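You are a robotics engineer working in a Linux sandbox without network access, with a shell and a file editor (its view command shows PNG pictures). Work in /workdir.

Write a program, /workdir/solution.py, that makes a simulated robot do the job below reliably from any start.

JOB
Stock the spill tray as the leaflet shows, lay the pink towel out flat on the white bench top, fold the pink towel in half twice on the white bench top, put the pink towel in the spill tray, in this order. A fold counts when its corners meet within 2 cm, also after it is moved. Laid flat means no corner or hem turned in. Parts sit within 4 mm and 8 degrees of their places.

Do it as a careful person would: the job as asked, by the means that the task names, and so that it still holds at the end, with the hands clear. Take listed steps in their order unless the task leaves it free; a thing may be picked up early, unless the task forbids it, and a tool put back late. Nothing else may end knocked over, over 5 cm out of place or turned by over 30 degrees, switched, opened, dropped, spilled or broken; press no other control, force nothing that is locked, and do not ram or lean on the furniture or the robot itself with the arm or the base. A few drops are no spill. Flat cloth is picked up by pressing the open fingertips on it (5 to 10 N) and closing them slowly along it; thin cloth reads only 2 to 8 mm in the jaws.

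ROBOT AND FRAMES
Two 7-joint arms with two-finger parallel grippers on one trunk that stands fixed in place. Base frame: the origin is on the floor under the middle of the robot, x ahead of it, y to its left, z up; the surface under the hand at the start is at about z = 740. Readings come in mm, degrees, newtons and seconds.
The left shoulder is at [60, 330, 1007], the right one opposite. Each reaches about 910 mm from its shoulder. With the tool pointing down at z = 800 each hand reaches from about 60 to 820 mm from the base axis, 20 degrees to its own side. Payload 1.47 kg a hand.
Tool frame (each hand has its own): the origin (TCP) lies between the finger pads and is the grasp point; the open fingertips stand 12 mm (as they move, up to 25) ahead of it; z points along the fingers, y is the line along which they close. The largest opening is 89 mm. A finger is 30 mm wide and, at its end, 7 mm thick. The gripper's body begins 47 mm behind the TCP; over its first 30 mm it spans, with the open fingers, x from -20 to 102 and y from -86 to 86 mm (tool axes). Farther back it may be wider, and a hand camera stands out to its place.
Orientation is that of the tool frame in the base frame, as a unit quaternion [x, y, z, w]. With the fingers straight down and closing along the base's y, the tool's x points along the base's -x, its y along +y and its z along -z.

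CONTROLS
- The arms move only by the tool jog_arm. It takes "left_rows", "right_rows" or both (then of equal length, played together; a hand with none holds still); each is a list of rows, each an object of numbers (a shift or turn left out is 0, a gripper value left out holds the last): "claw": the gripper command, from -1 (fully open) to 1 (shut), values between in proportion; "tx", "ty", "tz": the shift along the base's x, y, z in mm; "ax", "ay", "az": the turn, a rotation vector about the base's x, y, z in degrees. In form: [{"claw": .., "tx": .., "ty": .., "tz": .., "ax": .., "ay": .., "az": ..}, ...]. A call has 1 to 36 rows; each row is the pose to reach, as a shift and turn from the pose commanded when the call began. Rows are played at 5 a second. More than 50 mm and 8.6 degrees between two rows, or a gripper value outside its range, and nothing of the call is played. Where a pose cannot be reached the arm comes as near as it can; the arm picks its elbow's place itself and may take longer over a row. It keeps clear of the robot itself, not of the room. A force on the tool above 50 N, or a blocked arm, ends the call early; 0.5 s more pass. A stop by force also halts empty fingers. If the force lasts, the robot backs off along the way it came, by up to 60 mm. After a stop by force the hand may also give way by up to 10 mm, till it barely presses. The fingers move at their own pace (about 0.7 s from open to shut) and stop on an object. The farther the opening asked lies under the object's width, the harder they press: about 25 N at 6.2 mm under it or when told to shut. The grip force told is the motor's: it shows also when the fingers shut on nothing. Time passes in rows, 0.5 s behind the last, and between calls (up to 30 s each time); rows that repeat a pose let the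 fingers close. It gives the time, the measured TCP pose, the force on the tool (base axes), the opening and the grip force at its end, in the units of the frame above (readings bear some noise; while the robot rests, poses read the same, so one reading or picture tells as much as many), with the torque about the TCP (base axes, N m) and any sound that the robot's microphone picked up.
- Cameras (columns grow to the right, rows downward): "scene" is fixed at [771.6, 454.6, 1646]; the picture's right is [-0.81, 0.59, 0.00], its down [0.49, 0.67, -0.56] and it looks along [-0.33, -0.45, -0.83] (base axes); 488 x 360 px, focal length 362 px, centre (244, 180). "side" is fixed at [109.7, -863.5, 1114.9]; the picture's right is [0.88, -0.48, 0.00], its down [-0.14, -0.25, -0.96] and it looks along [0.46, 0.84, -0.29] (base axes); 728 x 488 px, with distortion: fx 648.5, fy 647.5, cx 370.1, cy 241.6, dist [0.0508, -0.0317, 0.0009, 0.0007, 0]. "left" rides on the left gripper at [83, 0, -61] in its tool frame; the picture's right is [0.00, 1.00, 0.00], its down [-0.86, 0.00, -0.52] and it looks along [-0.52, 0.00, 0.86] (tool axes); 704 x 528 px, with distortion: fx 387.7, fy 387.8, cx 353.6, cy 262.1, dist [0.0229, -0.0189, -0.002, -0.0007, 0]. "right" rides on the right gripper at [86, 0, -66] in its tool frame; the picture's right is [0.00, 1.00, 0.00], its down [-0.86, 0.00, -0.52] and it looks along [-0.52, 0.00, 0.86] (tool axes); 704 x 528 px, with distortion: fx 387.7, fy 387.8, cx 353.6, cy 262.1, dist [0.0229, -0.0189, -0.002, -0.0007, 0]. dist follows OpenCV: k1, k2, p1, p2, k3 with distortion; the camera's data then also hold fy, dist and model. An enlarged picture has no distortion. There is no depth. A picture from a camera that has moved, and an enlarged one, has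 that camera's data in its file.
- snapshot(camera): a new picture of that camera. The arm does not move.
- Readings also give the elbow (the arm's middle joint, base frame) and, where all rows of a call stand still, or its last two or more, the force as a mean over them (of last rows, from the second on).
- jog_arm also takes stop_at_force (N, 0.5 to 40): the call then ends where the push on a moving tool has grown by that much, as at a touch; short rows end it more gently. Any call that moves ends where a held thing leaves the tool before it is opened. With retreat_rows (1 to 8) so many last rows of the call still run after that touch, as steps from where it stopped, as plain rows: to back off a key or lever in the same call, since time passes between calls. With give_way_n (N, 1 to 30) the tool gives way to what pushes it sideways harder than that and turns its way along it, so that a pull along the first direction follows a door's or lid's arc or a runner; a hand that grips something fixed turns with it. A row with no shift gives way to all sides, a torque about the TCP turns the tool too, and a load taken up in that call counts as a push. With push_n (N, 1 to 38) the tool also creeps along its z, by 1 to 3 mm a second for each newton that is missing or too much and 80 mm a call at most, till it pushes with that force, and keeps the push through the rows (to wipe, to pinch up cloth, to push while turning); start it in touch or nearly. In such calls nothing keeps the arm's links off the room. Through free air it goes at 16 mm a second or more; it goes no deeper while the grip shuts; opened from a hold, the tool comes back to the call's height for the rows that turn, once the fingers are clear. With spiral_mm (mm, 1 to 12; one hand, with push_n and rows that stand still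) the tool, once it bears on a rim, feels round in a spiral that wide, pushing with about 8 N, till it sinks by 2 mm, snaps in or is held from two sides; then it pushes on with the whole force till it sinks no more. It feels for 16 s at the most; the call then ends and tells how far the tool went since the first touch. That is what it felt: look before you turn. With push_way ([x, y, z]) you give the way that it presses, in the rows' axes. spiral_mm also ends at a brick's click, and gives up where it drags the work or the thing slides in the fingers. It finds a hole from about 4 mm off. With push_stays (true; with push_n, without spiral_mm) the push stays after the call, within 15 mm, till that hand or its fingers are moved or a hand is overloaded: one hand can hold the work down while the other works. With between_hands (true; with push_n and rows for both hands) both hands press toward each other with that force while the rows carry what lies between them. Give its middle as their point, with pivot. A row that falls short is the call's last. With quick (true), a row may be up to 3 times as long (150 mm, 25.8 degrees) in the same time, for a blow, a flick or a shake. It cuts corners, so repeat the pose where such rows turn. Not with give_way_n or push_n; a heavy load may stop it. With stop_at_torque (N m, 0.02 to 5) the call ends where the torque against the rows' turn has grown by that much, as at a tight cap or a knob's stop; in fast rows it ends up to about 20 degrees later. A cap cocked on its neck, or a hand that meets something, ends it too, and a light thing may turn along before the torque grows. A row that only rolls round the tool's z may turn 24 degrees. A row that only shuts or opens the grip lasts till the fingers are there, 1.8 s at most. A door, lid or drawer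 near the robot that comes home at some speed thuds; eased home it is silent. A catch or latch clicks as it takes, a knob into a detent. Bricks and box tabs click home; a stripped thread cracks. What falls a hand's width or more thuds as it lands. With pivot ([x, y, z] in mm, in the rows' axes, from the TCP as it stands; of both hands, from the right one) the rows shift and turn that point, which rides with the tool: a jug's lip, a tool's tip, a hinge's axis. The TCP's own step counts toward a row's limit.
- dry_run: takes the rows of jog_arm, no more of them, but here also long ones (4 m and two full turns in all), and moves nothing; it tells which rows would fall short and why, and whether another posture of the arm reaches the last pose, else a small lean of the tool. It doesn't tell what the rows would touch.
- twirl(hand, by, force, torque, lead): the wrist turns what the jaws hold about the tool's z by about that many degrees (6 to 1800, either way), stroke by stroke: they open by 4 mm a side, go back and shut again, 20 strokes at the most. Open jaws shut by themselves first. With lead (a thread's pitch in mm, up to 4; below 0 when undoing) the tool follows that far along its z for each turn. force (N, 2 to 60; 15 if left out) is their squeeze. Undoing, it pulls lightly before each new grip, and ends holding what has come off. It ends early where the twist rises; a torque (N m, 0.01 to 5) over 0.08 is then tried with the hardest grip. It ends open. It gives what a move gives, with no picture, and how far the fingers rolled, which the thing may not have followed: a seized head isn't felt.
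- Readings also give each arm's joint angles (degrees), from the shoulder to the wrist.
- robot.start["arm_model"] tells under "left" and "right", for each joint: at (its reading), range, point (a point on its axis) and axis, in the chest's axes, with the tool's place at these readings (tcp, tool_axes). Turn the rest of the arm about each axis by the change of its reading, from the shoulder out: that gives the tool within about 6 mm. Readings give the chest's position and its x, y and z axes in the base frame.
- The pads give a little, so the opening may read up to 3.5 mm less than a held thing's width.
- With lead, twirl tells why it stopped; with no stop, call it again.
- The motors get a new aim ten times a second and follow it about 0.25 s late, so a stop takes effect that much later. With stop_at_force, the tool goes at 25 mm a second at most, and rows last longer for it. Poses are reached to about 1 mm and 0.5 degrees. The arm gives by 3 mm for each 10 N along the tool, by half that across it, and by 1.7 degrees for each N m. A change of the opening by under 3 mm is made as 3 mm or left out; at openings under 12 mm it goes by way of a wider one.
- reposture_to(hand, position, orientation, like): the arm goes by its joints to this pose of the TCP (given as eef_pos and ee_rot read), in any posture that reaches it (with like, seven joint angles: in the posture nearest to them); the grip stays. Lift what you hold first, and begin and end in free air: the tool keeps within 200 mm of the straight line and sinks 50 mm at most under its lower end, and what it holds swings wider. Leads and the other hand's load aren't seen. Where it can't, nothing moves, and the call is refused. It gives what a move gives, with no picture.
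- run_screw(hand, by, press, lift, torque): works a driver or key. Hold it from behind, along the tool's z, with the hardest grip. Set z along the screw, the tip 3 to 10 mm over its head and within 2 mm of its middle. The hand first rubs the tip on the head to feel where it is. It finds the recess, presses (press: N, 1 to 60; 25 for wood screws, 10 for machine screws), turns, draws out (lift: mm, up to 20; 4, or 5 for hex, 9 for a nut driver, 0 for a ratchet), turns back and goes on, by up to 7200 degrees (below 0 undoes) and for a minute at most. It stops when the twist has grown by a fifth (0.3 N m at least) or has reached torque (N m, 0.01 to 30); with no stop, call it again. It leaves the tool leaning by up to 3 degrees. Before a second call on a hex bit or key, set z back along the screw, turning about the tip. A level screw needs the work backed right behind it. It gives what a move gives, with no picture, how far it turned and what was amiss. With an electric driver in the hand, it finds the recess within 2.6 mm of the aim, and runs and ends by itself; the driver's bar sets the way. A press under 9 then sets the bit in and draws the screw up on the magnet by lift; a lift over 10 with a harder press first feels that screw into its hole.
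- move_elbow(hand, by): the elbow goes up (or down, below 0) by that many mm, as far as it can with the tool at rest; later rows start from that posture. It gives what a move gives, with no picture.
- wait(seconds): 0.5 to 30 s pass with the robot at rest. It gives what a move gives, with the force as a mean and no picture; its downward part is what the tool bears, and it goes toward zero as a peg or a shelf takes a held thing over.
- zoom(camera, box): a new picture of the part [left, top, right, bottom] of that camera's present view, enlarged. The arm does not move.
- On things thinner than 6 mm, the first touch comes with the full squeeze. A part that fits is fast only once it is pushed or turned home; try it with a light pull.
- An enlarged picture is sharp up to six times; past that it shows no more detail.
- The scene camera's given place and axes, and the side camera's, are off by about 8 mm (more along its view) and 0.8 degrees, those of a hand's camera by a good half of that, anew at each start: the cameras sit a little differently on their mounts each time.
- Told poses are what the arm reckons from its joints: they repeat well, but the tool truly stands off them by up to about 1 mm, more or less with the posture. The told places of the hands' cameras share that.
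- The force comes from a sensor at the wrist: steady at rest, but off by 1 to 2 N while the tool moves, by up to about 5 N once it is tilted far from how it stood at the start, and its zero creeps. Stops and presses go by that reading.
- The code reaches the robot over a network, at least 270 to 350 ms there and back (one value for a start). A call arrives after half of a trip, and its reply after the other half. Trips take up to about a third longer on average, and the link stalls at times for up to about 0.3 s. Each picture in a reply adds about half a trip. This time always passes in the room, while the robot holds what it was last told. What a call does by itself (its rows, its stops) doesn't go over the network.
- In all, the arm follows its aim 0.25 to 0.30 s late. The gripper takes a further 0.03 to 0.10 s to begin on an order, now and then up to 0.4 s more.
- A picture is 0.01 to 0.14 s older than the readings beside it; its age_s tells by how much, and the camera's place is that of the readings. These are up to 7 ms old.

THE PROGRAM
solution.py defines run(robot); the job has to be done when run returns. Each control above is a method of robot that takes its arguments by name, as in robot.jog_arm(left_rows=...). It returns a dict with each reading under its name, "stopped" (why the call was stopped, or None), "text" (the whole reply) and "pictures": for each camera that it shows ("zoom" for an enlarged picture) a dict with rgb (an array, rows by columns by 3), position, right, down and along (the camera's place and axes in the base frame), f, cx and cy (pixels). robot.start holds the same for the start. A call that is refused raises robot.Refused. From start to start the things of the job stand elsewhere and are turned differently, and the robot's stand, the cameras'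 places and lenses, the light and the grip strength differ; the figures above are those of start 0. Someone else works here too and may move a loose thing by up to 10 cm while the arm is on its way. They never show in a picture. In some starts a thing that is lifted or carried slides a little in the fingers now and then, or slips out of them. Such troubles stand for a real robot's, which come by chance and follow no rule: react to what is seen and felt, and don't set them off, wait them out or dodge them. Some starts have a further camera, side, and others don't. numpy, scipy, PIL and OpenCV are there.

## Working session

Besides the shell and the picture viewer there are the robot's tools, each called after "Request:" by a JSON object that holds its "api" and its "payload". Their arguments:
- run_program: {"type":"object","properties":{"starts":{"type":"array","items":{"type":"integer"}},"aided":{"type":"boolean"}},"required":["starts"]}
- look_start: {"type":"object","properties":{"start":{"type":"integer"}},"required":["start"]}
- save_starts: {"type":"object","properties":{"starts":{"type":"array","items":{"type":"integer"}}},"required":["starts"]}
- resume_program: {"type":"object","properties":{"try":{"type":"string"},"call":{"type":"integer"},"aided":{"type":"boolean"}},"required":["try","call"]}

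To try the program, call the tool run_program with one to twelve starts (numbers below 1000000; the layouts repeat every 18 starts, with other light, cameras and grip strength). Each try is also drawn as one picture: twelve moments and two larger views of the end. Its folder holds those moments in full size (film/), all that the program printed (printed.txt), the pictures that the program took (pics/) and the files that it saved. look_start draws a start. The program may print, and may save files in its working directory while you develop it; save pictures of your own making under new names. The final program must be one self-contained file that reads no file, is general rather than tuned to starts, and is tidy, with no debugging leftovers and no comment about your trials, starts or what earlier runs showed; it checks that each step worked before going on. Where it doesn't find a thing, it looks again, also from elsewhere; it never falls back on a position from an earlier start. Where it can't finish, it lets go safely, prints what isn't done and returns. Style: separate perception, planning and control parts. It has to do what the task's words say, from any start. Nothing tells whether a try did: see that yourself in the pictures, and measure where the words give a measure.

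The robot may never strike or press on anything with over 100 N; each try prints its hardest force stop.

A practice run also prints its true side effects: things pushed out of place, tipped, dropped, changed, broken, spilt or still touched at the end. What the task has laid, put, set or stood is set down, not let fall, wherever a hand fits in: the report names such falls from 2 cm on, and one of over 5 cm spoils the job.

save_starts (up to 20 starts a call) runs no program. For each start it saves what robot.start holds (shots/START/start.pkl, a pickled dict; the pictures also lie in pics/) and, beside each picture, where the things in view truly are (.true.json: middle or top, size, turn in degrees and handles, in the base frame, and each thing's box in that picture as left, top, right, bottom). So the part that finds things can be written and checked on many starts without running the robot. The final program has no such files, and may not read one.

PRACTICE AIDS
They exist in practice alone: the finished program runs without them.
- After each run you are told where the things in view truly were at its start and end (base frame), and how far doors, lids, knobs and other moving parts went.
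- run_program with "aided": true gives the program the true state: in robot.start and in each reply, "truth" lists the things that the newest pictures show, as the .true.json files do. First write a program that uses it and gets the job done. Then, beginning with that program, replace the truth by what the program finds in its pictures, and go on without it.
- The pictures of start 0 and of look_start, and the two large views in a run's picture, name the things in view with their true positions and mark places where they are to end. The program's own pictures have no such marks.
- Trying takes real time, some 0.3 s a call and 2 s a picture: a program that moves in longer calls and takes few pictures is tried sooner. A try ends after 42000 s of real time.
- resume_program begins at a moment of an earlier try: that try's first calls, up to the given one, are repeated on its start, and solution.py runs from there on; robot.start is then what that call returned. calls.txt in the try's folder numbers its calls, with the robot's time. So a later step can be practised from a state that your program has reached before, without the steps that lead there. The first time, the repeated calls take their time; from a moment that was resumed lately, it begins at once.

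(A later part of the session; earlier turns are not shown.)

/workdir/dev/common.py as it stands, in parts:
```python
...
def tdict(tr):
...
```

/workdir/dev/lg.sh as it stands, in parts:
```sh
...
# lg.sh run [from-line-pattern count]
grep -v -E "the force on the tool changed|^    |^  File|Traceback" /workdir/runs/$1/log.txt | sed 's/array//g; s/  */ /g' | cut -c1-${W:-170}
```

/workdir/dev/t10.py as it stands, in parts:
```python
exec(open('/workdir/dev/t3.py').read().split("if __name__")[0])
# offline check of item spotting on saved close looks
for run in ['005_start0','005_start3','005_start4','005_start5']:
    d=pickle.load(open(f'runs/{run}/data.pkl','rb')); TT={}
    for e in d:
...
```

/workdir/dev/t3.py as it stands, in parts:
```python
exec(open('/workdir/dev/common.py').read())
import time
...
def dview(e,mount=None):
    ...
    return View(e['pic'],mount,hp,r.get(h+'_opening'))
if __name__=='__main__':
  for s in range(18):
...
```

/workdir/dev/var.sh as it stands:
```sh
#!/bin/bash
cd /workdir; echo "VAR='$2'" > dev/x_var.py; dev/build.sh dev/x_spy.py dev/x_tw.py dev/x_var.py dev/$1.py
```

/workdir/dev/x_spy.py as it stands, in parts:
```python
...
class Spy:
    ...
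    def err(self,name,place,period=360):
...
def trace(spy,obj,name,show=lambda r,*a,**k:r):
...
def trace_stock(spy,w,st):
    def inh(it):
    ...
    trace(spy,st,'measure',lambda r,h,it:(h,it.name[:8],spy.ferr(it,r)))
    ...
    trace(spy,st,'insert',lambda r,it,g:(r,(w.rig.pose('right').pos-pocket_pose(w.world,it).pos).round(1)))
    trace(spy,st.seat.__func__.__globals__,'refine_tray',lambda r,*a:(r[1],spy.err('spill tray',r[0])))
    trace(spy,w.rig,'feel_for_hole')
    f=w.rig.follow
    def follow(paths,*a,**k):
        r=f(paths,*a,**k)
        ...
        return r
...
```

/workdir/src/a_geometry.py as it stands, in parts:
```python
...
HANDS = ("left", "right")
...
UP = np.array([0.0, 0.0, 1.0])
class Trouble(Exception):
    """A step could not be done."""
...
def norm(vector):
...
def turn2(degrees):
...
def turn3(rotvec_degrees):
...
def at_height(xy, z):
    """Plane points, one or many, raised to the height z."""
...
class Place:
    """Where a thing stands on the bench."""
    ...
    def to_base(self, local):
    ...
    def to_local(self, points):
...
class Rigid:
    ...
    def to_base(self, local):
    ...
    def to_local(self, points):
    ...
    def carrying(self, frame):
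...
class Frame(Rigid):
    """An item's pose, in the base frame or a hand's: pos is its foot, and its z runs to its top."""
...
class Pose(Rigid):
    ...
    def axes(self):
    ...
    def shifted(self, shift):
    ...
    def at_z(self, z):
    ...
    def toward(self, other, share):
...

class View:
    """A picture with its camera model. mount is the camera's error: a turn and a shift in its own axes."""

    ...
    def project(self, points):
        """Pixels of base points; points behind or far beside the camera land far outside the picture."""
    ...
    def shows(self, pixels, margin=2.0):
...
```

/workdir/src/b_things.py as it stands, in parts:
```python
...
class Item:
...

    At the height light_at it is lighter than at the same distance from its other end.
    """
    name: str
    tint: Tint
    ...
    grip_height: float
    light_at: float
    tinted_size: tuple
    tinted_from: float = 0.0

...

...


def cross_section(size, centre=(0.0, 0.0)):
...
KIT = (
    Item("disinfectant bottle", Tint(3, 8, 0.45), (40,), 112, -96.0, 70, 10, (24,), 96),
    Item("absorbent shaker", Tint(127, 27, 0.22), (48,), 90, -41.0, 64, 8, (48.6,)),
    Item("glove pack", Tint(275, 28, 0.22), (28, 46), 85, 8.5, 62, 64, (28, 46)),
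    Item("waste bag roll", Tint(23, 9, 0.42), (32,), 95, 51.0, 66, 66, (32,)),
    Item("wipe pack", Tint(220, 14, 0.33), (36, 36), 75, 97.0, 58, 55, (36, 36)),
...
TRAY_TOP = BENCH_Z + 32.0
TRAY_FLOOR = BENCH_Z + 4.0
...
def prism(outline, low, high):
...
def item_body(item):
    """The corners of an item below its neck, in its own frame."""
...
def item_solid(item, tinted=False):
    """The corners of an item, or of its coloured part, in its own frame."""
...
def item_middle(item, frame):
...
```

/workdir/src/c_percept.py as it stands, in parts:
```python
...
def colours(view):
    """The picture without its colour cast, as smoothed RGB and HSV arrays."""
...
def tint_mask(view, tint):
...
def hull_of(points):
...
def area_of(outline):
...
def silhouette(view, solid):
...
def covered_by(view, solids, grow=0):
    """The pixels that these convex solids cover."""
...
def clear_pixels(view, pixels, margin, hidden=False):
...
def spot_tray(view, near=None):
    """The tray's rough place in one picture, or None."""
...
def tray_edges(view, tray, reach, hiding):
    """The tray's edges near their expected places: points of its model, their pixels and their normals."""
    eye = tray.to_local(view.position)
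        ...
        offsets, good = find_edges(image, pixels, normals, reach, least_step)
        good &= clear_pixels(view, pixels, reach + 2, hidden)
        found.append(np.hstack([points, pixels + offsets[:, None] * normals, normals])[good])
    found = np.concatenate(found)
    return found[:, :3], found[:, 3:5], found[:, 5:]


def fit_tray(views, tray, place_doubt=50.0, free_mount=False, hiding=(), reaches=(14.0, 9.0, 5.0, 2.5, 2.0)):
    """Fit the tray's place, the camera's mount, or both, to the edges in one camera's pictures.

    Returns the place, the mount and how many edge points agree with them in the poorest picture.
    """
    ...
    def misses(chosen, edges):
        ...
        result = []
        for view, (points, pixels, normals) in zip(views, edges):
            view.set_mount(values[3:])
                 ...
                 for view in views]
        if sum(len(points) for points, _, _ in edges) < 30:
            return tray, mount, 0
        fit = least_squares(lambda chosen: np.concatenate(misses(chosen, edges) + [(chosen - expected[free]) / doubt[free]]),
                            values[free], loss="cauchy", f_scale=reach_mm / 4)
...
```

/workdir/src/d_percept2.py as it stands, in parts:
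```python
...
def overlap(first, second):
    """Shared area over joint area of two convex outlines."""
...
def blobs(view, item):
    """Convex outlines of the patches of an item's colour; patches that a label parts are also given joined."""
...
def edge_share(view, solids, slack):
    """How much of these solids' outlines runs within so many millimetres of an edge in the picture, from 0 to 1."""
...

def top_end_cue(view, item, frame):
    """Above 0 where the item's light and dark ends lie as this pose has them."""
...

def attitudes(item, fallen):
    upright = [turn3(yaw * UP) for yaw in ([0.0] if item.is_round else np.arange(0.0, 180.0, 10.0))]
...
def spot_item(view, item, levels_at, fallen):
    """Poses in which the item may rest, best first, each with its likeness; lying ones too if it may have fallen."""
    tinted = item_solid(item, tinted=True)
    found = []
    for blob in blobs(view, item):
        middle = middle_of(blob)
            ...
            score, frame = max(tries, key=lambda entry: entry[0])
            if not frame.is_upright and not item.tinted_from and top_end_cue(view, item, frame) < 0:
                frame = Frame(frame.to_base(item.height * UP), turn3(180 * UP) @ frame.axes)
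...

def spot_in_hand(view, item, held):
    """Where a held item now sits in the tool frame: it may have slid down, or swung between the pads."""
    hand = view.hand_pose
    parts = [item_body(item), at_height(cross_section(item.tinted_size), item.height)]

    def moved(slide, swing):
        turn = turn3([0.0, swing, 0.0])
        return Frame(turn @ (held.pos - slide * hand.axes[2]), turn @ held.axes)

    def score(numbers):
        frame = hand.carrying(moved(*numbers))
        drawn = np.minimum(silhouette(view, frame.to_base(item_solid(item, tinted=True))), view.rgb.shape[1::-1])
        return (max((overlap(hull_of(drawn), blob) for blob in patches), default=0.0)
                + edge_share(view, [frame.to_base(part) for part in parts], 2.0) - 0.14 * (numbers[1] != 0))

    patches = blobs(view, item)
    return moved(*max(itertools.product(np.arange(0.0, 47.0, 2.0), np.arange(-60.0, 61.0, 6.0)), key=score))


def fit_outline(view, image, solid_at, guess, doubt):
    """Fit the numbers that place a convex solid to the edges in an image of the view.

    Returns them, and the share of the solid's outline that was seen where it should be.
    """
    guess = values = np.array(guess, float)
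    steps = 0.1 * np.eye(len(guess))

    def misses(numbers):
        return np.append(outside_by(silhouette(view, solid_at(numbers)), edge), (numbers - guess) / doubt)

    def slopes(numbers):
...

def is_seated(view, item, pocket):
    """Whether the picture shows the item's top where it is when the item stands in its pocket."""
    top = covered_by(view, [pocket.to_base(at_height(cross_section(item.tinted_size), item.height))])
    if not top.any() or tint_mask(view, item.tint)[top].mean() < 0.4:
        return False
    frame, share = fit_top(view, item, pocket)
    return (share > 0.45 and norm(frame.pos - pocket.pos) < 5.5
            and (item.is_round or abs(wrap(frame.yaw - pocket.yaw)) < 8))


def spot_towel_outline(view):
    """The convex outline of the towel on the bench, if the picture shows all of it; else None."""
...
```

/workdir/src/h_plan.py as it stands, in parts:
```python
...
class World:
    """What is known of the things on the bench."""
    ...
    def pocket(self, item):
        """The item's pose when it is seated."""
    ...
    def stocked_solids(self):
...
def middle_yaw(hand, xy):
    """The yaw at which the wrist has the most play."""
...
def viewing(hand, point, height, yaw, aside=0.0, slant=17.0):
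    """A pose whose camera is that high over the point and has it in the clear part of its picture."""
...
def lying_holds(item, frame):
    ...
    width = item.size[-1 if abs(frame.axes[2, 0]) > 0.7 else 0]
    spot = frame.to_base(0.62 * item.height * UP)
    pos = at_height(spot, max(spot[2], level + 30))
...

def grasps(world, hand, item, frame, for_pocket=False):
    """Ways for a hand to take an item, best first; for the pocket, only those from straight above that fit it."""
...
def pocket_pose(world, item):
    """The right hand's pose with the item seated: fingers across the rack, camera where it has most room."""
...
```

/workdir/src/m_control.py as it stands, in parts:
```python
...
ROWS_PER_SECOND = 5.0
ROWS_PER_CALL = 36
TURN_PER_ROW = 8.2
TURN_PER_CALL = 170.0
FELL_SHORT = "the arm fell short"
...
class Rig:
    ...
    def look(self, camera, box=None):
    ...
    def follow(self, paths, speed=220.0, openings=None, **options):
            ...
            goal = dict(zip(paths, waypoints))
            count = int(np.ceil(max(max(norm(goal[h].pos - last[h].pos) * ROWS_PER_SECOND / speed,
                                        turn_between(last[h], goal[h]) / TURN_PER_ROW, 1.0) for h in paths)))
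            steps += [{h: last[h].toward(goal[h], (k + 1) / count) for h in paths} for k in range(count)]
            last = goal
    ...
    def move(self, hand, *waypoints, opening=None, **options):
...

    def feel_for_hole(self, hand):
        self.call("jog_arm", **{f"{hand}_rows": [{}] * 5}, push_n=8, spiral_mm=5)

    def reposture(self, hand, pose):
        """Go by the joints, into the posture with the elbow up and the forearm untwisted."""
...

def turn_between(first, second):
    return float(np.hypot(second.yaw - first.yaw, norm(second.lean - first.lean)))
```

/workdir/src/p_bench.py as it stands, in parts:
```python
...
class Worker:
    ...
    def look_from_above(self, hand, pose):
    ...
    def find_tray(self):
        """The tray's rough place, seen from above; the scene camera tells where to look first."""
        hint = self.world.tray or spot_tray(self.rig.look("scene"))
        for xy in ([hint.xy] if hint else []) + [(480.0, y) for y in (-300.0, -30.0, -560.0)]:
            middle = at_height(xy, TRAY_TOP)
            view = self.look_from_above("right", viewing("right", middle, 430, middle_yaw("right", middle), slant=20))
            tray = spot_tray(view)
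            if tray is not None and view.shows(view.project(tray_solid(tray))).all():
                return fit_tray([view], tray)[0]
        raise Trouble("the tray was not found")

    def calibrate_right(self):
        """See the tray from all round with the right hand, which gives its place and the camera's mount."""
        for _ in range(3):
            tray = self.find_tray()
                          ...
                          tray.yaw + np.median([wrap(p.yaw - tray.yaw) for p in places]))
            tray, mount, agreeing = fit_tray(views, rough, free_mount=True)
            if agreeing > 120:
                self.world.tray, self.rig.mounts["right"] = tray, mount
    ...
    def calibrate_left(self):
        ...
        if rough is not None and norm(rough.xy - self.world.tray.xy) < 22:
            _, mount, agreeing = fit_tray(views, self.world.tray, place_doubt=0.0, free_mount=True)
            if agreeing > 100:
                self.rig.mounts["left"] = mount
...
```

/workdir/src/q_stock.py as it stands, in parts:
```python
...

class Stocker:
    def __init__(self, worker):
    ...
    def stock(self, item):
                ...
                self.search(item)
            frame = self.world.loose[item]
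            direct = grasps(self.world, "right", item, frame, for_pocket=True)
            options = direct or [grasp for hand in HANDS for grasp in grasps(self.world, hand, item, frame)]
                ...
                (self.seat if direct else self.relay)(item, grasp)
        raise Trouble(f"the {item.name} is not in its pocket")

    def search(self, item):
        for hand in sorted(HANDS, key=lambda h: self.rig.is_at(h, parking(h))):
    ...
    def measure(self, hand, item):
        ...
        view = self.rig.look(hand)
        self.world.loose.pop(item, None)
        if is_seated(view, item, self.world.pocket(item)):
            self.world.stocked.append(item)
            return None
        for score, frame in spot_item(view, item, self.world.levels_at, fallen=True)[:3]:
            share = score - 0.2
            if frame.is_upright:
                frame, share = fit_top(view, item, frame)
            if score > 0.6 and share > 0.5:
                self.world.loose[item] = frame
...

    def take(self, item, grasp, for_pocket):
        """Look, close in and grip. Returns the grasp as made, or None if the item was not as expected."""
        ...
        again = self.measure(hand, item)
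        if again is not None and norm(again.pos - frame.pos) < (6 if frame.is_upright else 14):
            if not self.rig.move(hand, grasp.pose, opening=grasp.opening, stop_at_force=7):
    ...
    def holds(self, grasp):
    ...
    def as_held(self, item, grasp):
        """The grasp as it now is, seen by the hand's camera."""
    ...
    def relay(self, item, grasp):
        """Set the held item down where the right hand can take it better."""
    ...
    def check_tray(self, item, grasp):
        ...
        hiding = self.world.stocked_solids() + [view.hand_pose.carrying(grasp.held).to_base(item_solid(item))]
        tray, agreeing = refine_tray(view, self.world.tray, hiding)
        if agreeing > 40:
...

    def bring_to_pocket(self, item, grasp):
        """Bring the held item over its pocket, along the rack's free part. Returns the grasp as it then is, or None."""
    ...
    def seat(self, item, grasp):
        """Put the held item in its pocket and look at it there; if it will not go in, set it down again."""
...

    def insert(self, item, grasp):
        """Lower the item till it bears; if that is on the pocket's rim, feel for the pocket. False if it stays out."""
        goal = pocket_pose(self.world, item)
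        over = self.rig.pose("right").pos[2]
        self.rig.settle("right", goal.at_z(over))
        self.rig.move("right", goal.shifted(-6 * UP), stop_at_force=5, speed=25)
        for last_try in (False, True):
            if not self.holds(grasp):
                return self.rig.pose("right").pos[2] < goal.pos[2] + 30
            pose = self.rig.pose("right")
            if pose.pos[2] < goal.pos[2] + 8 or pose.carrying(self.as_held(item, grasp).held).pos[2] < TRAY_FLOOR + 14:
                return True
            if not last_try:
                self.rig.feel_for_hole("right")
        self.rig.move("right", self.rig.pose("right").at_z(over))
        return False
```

View /workdir/view/a.png

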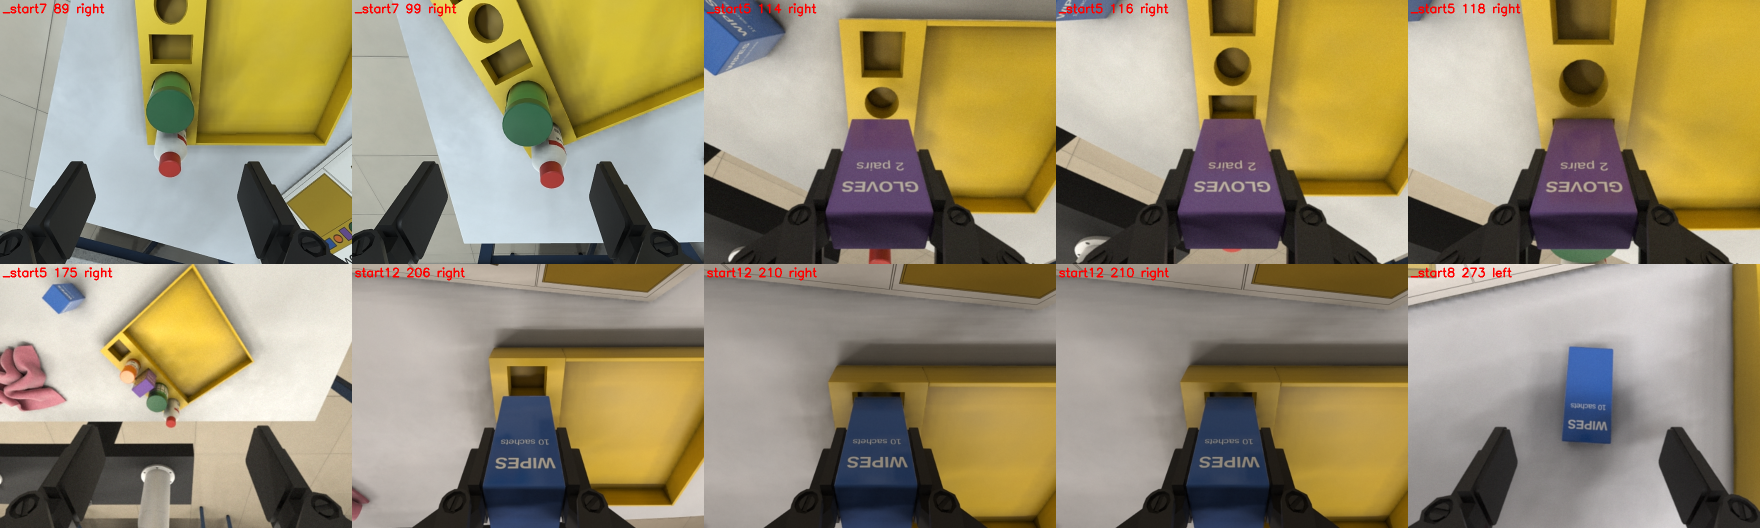

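```bash
cd /workdir && cat > dev/ed.py <<'EOF'
def sub(path, old, new):
    path='/workdir/'+path; s=open(path).read(); assert s.count(old)==1,(path,old[:60],s.count(old)); open(path,'w').write(s.replace(old,new))
def between(path, first, last, new):
    path='/workdir/'+path; s=open(path).read(); i=s.index(first); j=len(s) if last is None else s.index(last,i+1); open(path,'w').write(s[:i]+new+s[j:])
EOF
python3 - <<'EOF'
import sys; sys.path.insert(0,'/workdir/dev')
from ed import *
b='src/b_things.py'
sub(b,"    At the height light_at it is lighter than at the same distance from its other end.\n","    Its mark tells its top end: a height, and the HSV channel that is lower there than at the mirrored height.\n")
sub(b,"    light_at: float\n","    mark: tuple\n")
sub(b,'70, 10,','70, (104, 2),'); sub(b,'64, 8,','64, (83, 2),'); sub(b,'62, 64,','62, (64, 1),'); sub(b,'66, 66,','66, (66, 1),'); sub(b,'58, 55,','58, (55, 1),')
d='src/d_percept2.py'
between(d,'def top_end_cue(','def attitudes(','''def mark_contrast(view, item, frame):
    """Above 0 where the item's mark lies at the end where this pose has it."""
    def level(height):
        band = covered_by(view, [frame.to_base(prism(0.8 * cross_section(item.size), height - 4, height + 4))])
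        return colours(view)[1][band, item.mark[1]].mean() if band.any() else 0.0
    return level(item.height - item.mark[0]) - level(item.mark[0])


''')
sub(d,'top_end_cue(view, item, frame) < 0','mark_contrast(view, item, frame) < 0')
between(d,'def spot_in_hand(','def fit_outline(','''def spot_in_hand(view, item, held):
    """Where a held item now sits in the tool frame: it may have slid down, or swung between the pads."""
    hand = view.hand_pose
    parts = [item_body(item), at_height(cross_section(item.tinted_size), item.height)]
    patches = blobs(view, item)

    def moved(slide, swing):
        turn = turn3([0.0, swing, 0.0])
        return Frame(turn @ (held.pos - slide * hand.axes[2]), turn @ held.axes)

    def edges(frame):
        return edge_share(view, [hand.carrying(frame).to_base(part) for part in parts], 2.0)

    def colour(frame):
        drawn = silhouette(view, hand.carrying(frame).to_base(item_solid(item, tinted=True)))
        drawn = hull_of(np.minimum(drawn, view.rgb.shape[1::-1]))
        return max([0.75 * (area_of(drawn) < 1200)] + [overlap(drawn, patch) for patch in patches])

    def best_of(swings):
        frames = [moved(slide, swing) for slide in np.arange(0.0, 47.0, 2.0) for swing in swings]
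        return max(frames, key=lambda frame: edges(frame) + colour(frame))

    slid = best_of([0.0])
    if edges(slid) > 0.6:
        return slid
    swung = best_of(np.arange(-60.0, 61.0, 6.0))
    return swung if edges(swung) > edges(slid) + 0.15 else slid


''')
between(d,'def is_seated(','def spot_towel_outline(','''def is_seated(view, item, pocket):
    """Whether the picture shows the item's top where it is when the item stands in its pocket."""
    face = pocket.to_base(at_height(cross_section(item.tinted_size), item.height))
    top = covered_by(view, [face])
    return bool(view.shows(view.project(face)).all() and tint_mask(view, item.tint)[top].mean() > 0.6
                and edge_share(view, [face], 3.0) > 0.6)


''')
c='src/c_percept.py'
sub(c,'''    """The tray's edges near their expected places: points of its model, their pixels and their normals."""''','''    """The tray's edges near their expected places: points of its model, their pixels, their normals, and
    the number of points at which an edge should have been seen."""''')
sub(c,'''    found = []
    for points, ways, sides, image, least_step in groups:''','''    found, in_sight = [], 0
    for points, ways, sides, image, least_step in groups:''')
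sub(c,'''        good &= clear_pixels(view, pixels, reach + 2, hidden)
        found.append(np.hstack([points, pixels + offsets[:, None] * normals, normals])[good])''','''        clear = clear_pixels(view, pixels, reach + 2, hidden)
        in_sight += clear.sum()
        found.append(np.hstack([points, pixels + offsets[:, None] * normals, normals])[good & clear])''')
sub(c,'return found[:, :3], found[:, 3:5], found[:, 5:]','return found[:, :3], found[:, 3:5], found[:, 5:], in_sight')
sub(c,'Returns the place, the mount and how many edge points agree with them in the poorest picture.','Returns the place, the mount and the share of the edges in sight that agree with them in the poorest picture.')
sub(c,'for view, (points, pixels, normals) in zip','for view, (points, pixels, normals, _) in zip')
sub(c,'if sum(len(points) for points, _, _ in edges) < 30:\n            return tray, mount, 0','if sum(len(found[0]) for found in edges) < 12:\n            return tray, mount, 0.0')
between(c,'        fit = least_squares(lambda chosen',None,'''        fit = least_squares(lambda x: np.concatenate(misses(x, edges) + [(x - expected[free]) / doubt[free]]),
                            values[free], loss="cauchy", f_scale=reach_mm / 4)
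        left_over = misses(fit.x, edges)
    share = min((np.abs(miss) < 1.2).sum() / max(found[3], 20) for miss, found in zip(left_over, edges))
    return Place(values[:2].copy(), values[2]), values[3:].copy(), share


def refine_tray(view, tray, hiding):
    """The tray's exact place, if the picture shows it within a few millimetres of the given one; else None."""
    place, _, share = fit_tray([view], tray, place_doubt=0.5, hiding=hiding, reaches=(4.0, 2.5, 2.0))
    return place if share > 0.35 else None
''')
m='src/m_control.py'
between(m,'            count = int(np.ceil(max(max(norm(goal[h]','            steps +=','''            count = max(rows_between(last[hand], goal[hand], speed) for hand in paths)
''')
between(m,'    def feel_for_hole','    def reposture','')
sub(m,'''def turn_between(first, second):
    return float(np.hypot(second.yaw - first.yaw, norm(second.lean - first.lean)))
''','''def rows_between(first, second, speed):
    turns = Rotation.from_matrix([first.toward(second, share).axes for share in np.linspace(0, 1, 13)])
    fastest = 12 * np.degrees((turns[1:] * turns[:-1].inv()).magnitude().max())
    return int(np.ceil(max(norm(second.pos - first.pos) * ROWS_PER_SECOND / speed, fastest / TURN_PER_ROW, 1.0)))
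''')
sub(m,'TURN_PER_ROW = 8.2\nTURN_PER_CALL = 170.0','TURN_PER_ROW = 8.0\nTURN_PER_CALL = 140.0')
sub('src/a_geometry.py','class View:','''def turn_between(first, second):
    return float(np.hypot(second.yaw - first.yaw, norm(second.lean - first.lean)))


class View:''')
h='src/h_plan.py'
between(h,'    spot = frame.to_base(0.62','def grasps(','''    ways = [(0.62, 0, -52, 0), (0.62, 0, -44, 10)]
    ways += [(share, turn, lean, 100 - lean / 3 + 50 * abs(share - 0.5))
             for share in (0.3, 0.5, 0.66) for turn in (0, 180) for lean in (0, -15, -30)]
    spots = [frame.to_base(way[0] * item.height * UP) for way in ways]
    return [(at_height(spot, max(spot[2], level + 30)), frame.yaw + turn, lean, width, cost)
            for spot, (_, turn, lean, cost) in zip(spots, ways)]


''')
p='src/p_bench.py'
sub(p,'150.0)','110.0)')
between(p,'        hint = self.world.tray or','        raise Trouble("the tray was not found")','''        hint = self.world.tray or spot_tray(self.rig.look("scene"))
        spots = ([hint.xy] if hint else []) + [np.array([480.0, y]) for y in (-300.0, -30.0, -560.0)]
        for _ in range(7):
            xy = spots.pop(0) if spots else np.array([480.0, -300.0])
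            middle = at_height(xy, TRAY_TOP)
            view = self.look_from_above("right", viewing("right", middle, 430, middle_yaw("right", middle), slant=25))
            tray = spot_tray(view)
            if tray is not None and norm(tray.xy - xy) < 50:
                return fit_tray([view], tray, hiding=replace(self.world, tray=tray).stocked_solids())[0]
            if tray is not None:
                spots.insert(0, tray.xy)
''')
sub(p,'''tray, mount, agreeing = fit_tray(views, rough, free_mount=True)
            if agreeing > 120:''','''tray, mount, share = fit_tray(views, rough, free_mount=True)
            if share > 0.5:''')
sub(p,'''_, mount, agreeing = fit_tray(views, self.world.tray, place_doubt=0.0, free_mount=True)
            if agreeing > 100:''','''_, mount, share = fit_tray(views, self.world.tray, place_doubt=0.0, free_mount=True)
            if share > 0.45:''')
q='src/q_stock.py'
between(q,'            frame = self.world.loose[item]\n            direct','        raise Trouble(f"the {item.name} is not in','''            direct = grasps(self.world, "right", item, self.world.loose[item], for_pocket=True)
            if not direct:
                if not self.shift(item):
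                    self.make_room(item)
                continue
            grasp = self.take(item, direct[0], True)
            if grasp is not None:
                self.seat(item, grasp)
''')
sub(q,'    def search(self, item):','''    def shift(self, item):
        """Have either hand set the item down in a better place. False if neither can get at it."""
        options = [grasp for hand in HANDS for grasp in grasps(self.world, hand, item, self.world.loose[item])]
        grasp = self.take(item, min(options, key=lambda option: option.cost), False) if options else None
        if grasp is not None:
            self.relay(item, grasp)
        return bool(options)

    def make_room(self, item):
        """Set aside a neighbour of an item that no hand can get at; failing that, have it looked for again."""
        loose = self.world.loose
        distances = {other: norm(frame.pos - loose[item].pos) for other, frame in loose.items() if other != item}
        if not any(self.shift(other) for other in sorted(distances, key=distances.get) if distances[other] < 170):
            del loose[item]

    def search(self, item):''')
sub(q,'''        self.world.loose.pop(item, None)
        if is_seated''','''        self.world.loose.pop(item, None)
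        self.follow_others(view)
        if is_seated''')
sub(q,'''            share = score - 0.2
''','''            share = score - 0.05
''')
sub(q,"if score > 0.6 and share > 0.5:","if score > 0.55 and share > 0.5:")
sub(q,'    def take(self, item, grasp, for_pocket):','''    def follow_others(self, view):
        """Note where loose items that the picture shows clearly have been moved to."""
        for item, before in self.world.loose.items():
            for score, frame in spot_item(view, item, self.world.levels_at, fallen=True)[:1]:
                if score > 0.8 and 12 < norm(item_middle(item, frame) - item_middle(item, before)) < 130:
                    self.world.loose[item] = frame

    def take(self, item, grasp, for_pocket):''')
sub(q,"norm(again.pos - frame.pos) < (6 if frame.is_upright else 14)","norm(item_middle(item, again) - item_middle(item, frame)) < 7")
between(q,'        tray, agreeing = refine_tray','    def bring_to_pocket','''        tray = refine_tray(view, self.world.tray, hiding)
        self.world.tray = tray or self.world.tray
        return tray is not None

''')
between(q,'    def insert(',None,'''    def insert(self, item, grasp):
        """Lower the item till it bears; while that is on the pocket's rim, lift it and try beside. False if in vain."""
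        seated = pocket_pose(self.world, item)
        over = z = self.rig.pose("right").pos[2]
        for offset in PECKS:
            goal = seated.shifted(turn2(self.world.tray.yaw) @ offset)
            self.rig.move("right", self.rig.pose("right").at_z(z), goal.at_z(z), goal.at_z(z), speed=40)
            self.rig.move("right", goal.shifted(-6 * UP), stop_at_force=4, speed=25)
            pose = self.rig.pose("right")
            if not self.holds(grasp):
                return True
            if pose.pos[2] < goal.pos[2] + 12 or pose.carrying(self.as_held(item, grasp).held).pos[2] < TRAY_FLOOR + 14:
                return True
            z = pose.pos[2] + 6
        self.rig.move("right", self.rig.pose("right").at_z(over))
        return False
''')
sub(q,'class Stocker:','''PECKS = 2.3 * np.array([(0, 0), (1, 0), (-1, 0), (0, 1), (0, -1), (1, 1), (-1, -1), (1, -1), (-1, 1), (2, 0), (-2, 0)])


class Stocker:''')
x='dev/x_spy.py'
sub(x,"lambda r,*a:(r[1],spy.err('spill tray',r[0])))","lambda r,*a:spy.err('spill tray',r))\n    trace(spy,st.seat.__func__.__globals__,'fit_tray',lambda r,*a,**k:round(float(r[2]),2))")
sub(x,"    trace(spy,w.rig,'feel_for_hole')\n","    trace(spy,st,'make_room')\n")
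EOF
cat > dev/t11.py <<'EOF'
exec(open('/workdir/dev/t3.py').read().split("if __name__")[0])
import re
for run in sorted(glob.glob('runs/026_start*')):
    d=pickle.load(open(f'{run}/data.pkl','rb')); TT={}; log=open(run+'/log.txt').read(); E={e['tag']:e for e in d}
    for e in d:
        TT.update(tdict(e['truth'])); e['TT']=dict(TT)
    out=[]
    for e in d:
        if e['cam']!='right' or 'spill tray' not in e['TT']: continue
        v=dview(e,e['mount']); T=tdict(e['truth']); t=e['TT']['spill tray']
        W=World(Place(np.array(t['centre'][:2])+[1,1],t['yaw']),Place(np.array([900.,-200]),-90),220)
        if re.search(r'\[%s t\d+\] measure'%e['tag'],log):
            for it in KIT:
                t=e['TT'].get(it.name); truly=t is not None and norm(item_middle(it,W.pocket(it))-t['centre'])<6
                near=norm((v.hand_pose.pos-W.pocket(it).pos)[:2])<15
                s=is_seated(v,it,W.pocket(it))
                if (s and not truly) or (truly and near and not s): out.append(('SEAT',e['tag'],it.name[:6],s,truly))
        if re.search(r'\[%s t\d+\] as_held'%e['tag'],log):
            it=min((i for i in KIT if i.name in T),key=lambda i:norm(v.hand_pose.pos-T[i.name]['centre']))
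            held=Frame(np.array([0,0,it.grip_height*1.]),np.diag([-1.,1,-1])); f=spot_in_hand(v,it,held)
            c=v.hand_pose.to_local(T[it.name]['centre'])
            if norm(item_middle(it,f)-c)>4: out.append(('HAND',e['tag'],it.name[:6],(item_middle(it,f)-c).round(),T[it.name]['tilt']))
        if re.search(r'\[%s t\d+\] refine'%e['tag'],log):
            it=min((i for i in KIT if i.name in T),key=lambda i:norm(v.hand_pose.pos-T[i.name]['centre'])); W.stocked=list(KIT[:KIT.index(it)])
            hid=W.stocked_solids()+[v.hand_pose.carrying(Frame(np.array([0,0,it.grip_height*1.]),np.diag([-1.,1,-1]))).to_base(item_solid(it))]
            out.append(tuple(round(float(fit_tray([v],Place(W.tray.xy+o,W.tray.yaw),0.5,False,hid,(4.,2.5,2.))[2]),2) for o in ([0,0],[12,9],[-30,20])))
    print(run[-7:],out)
EOF
dev/build.sh dev/x_spy.py dev/x_stock.py && python3 dev/t11.py
```

```text
1618 solution.py
_start1 [(1.0, 0.16, 0.0), (0.97, 0.11, 0.0), (0.77, 0.0, 0.0), (1.0, 0.0, 0.0), (1.0, 0.0, 0.0)]
start10 []
start11 [(0.78, 0.0, 0.0), (0.87, 0.0, 0.0), (0.83, 0.0, 0.0), (0.89, 0.0, 0.0), ('HAND', '177', 'disinf', array([ 0.,  0., 16.]), 0), (0.9, 0.0, 0.0), ('HAND', '215', 'disinf', array([-1.,  1., 24.]), 0)]
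start12 [(0.99, 0.0, 0.0), (1.0, 0.0, 0.0), (1.0, 0.0, 0.0), (0.88, 0.0, 0.0), (0.83, 0.0, 0.0), (0.58, 0.0, 0.0), (0.78, 0.0, 0.0)]
_start2 [(1.0, 0.3, 0.22), ('HAND', '58', 'disinf', array([-0.,  0., 35.]), 0)]
_start3 [(1.0, 0.0, 0.0), (0.99, 0.0, 0.0), (0.75, 0.0, 0.0), (1.0, 0.36, 0.0), (0.95, 0.0, 0.0)]
_start4 [(0.99, 0.0, 0.0), (0.95, 0.0, 0.0), (1.0, 0.0, 0.0), (1.0, 0.0, 0.0), ('SEAT', '159', 'waste ', False, True), (1.0, 0.0, 0.0)]
_start5 [(1.0, 0.27, 0.0), (0.98, 0.23, 0.0), (0.93, 0.3, 0.0), (1.0, 0.35, 0.32), (1.0, 0.28, 0.0)]
_start6 [(1.0, 0.38, 0.0), (1.0, 0.33, 0.0), (0.91, 0.29, 0.0), (1.0, 0.0, 0.0), (1.0, 0.0, 0.0)]
_start7 [(1.0, 0.39, 0.0), (1.0, 0.34, 0.0)]
_start8 [(1.0, 0.19, 0.03), (1.0, 0.28, 0.04), (1.0, 0.0, 0.0), (0.98, 0.0, 0.0)]
_start9 []
```

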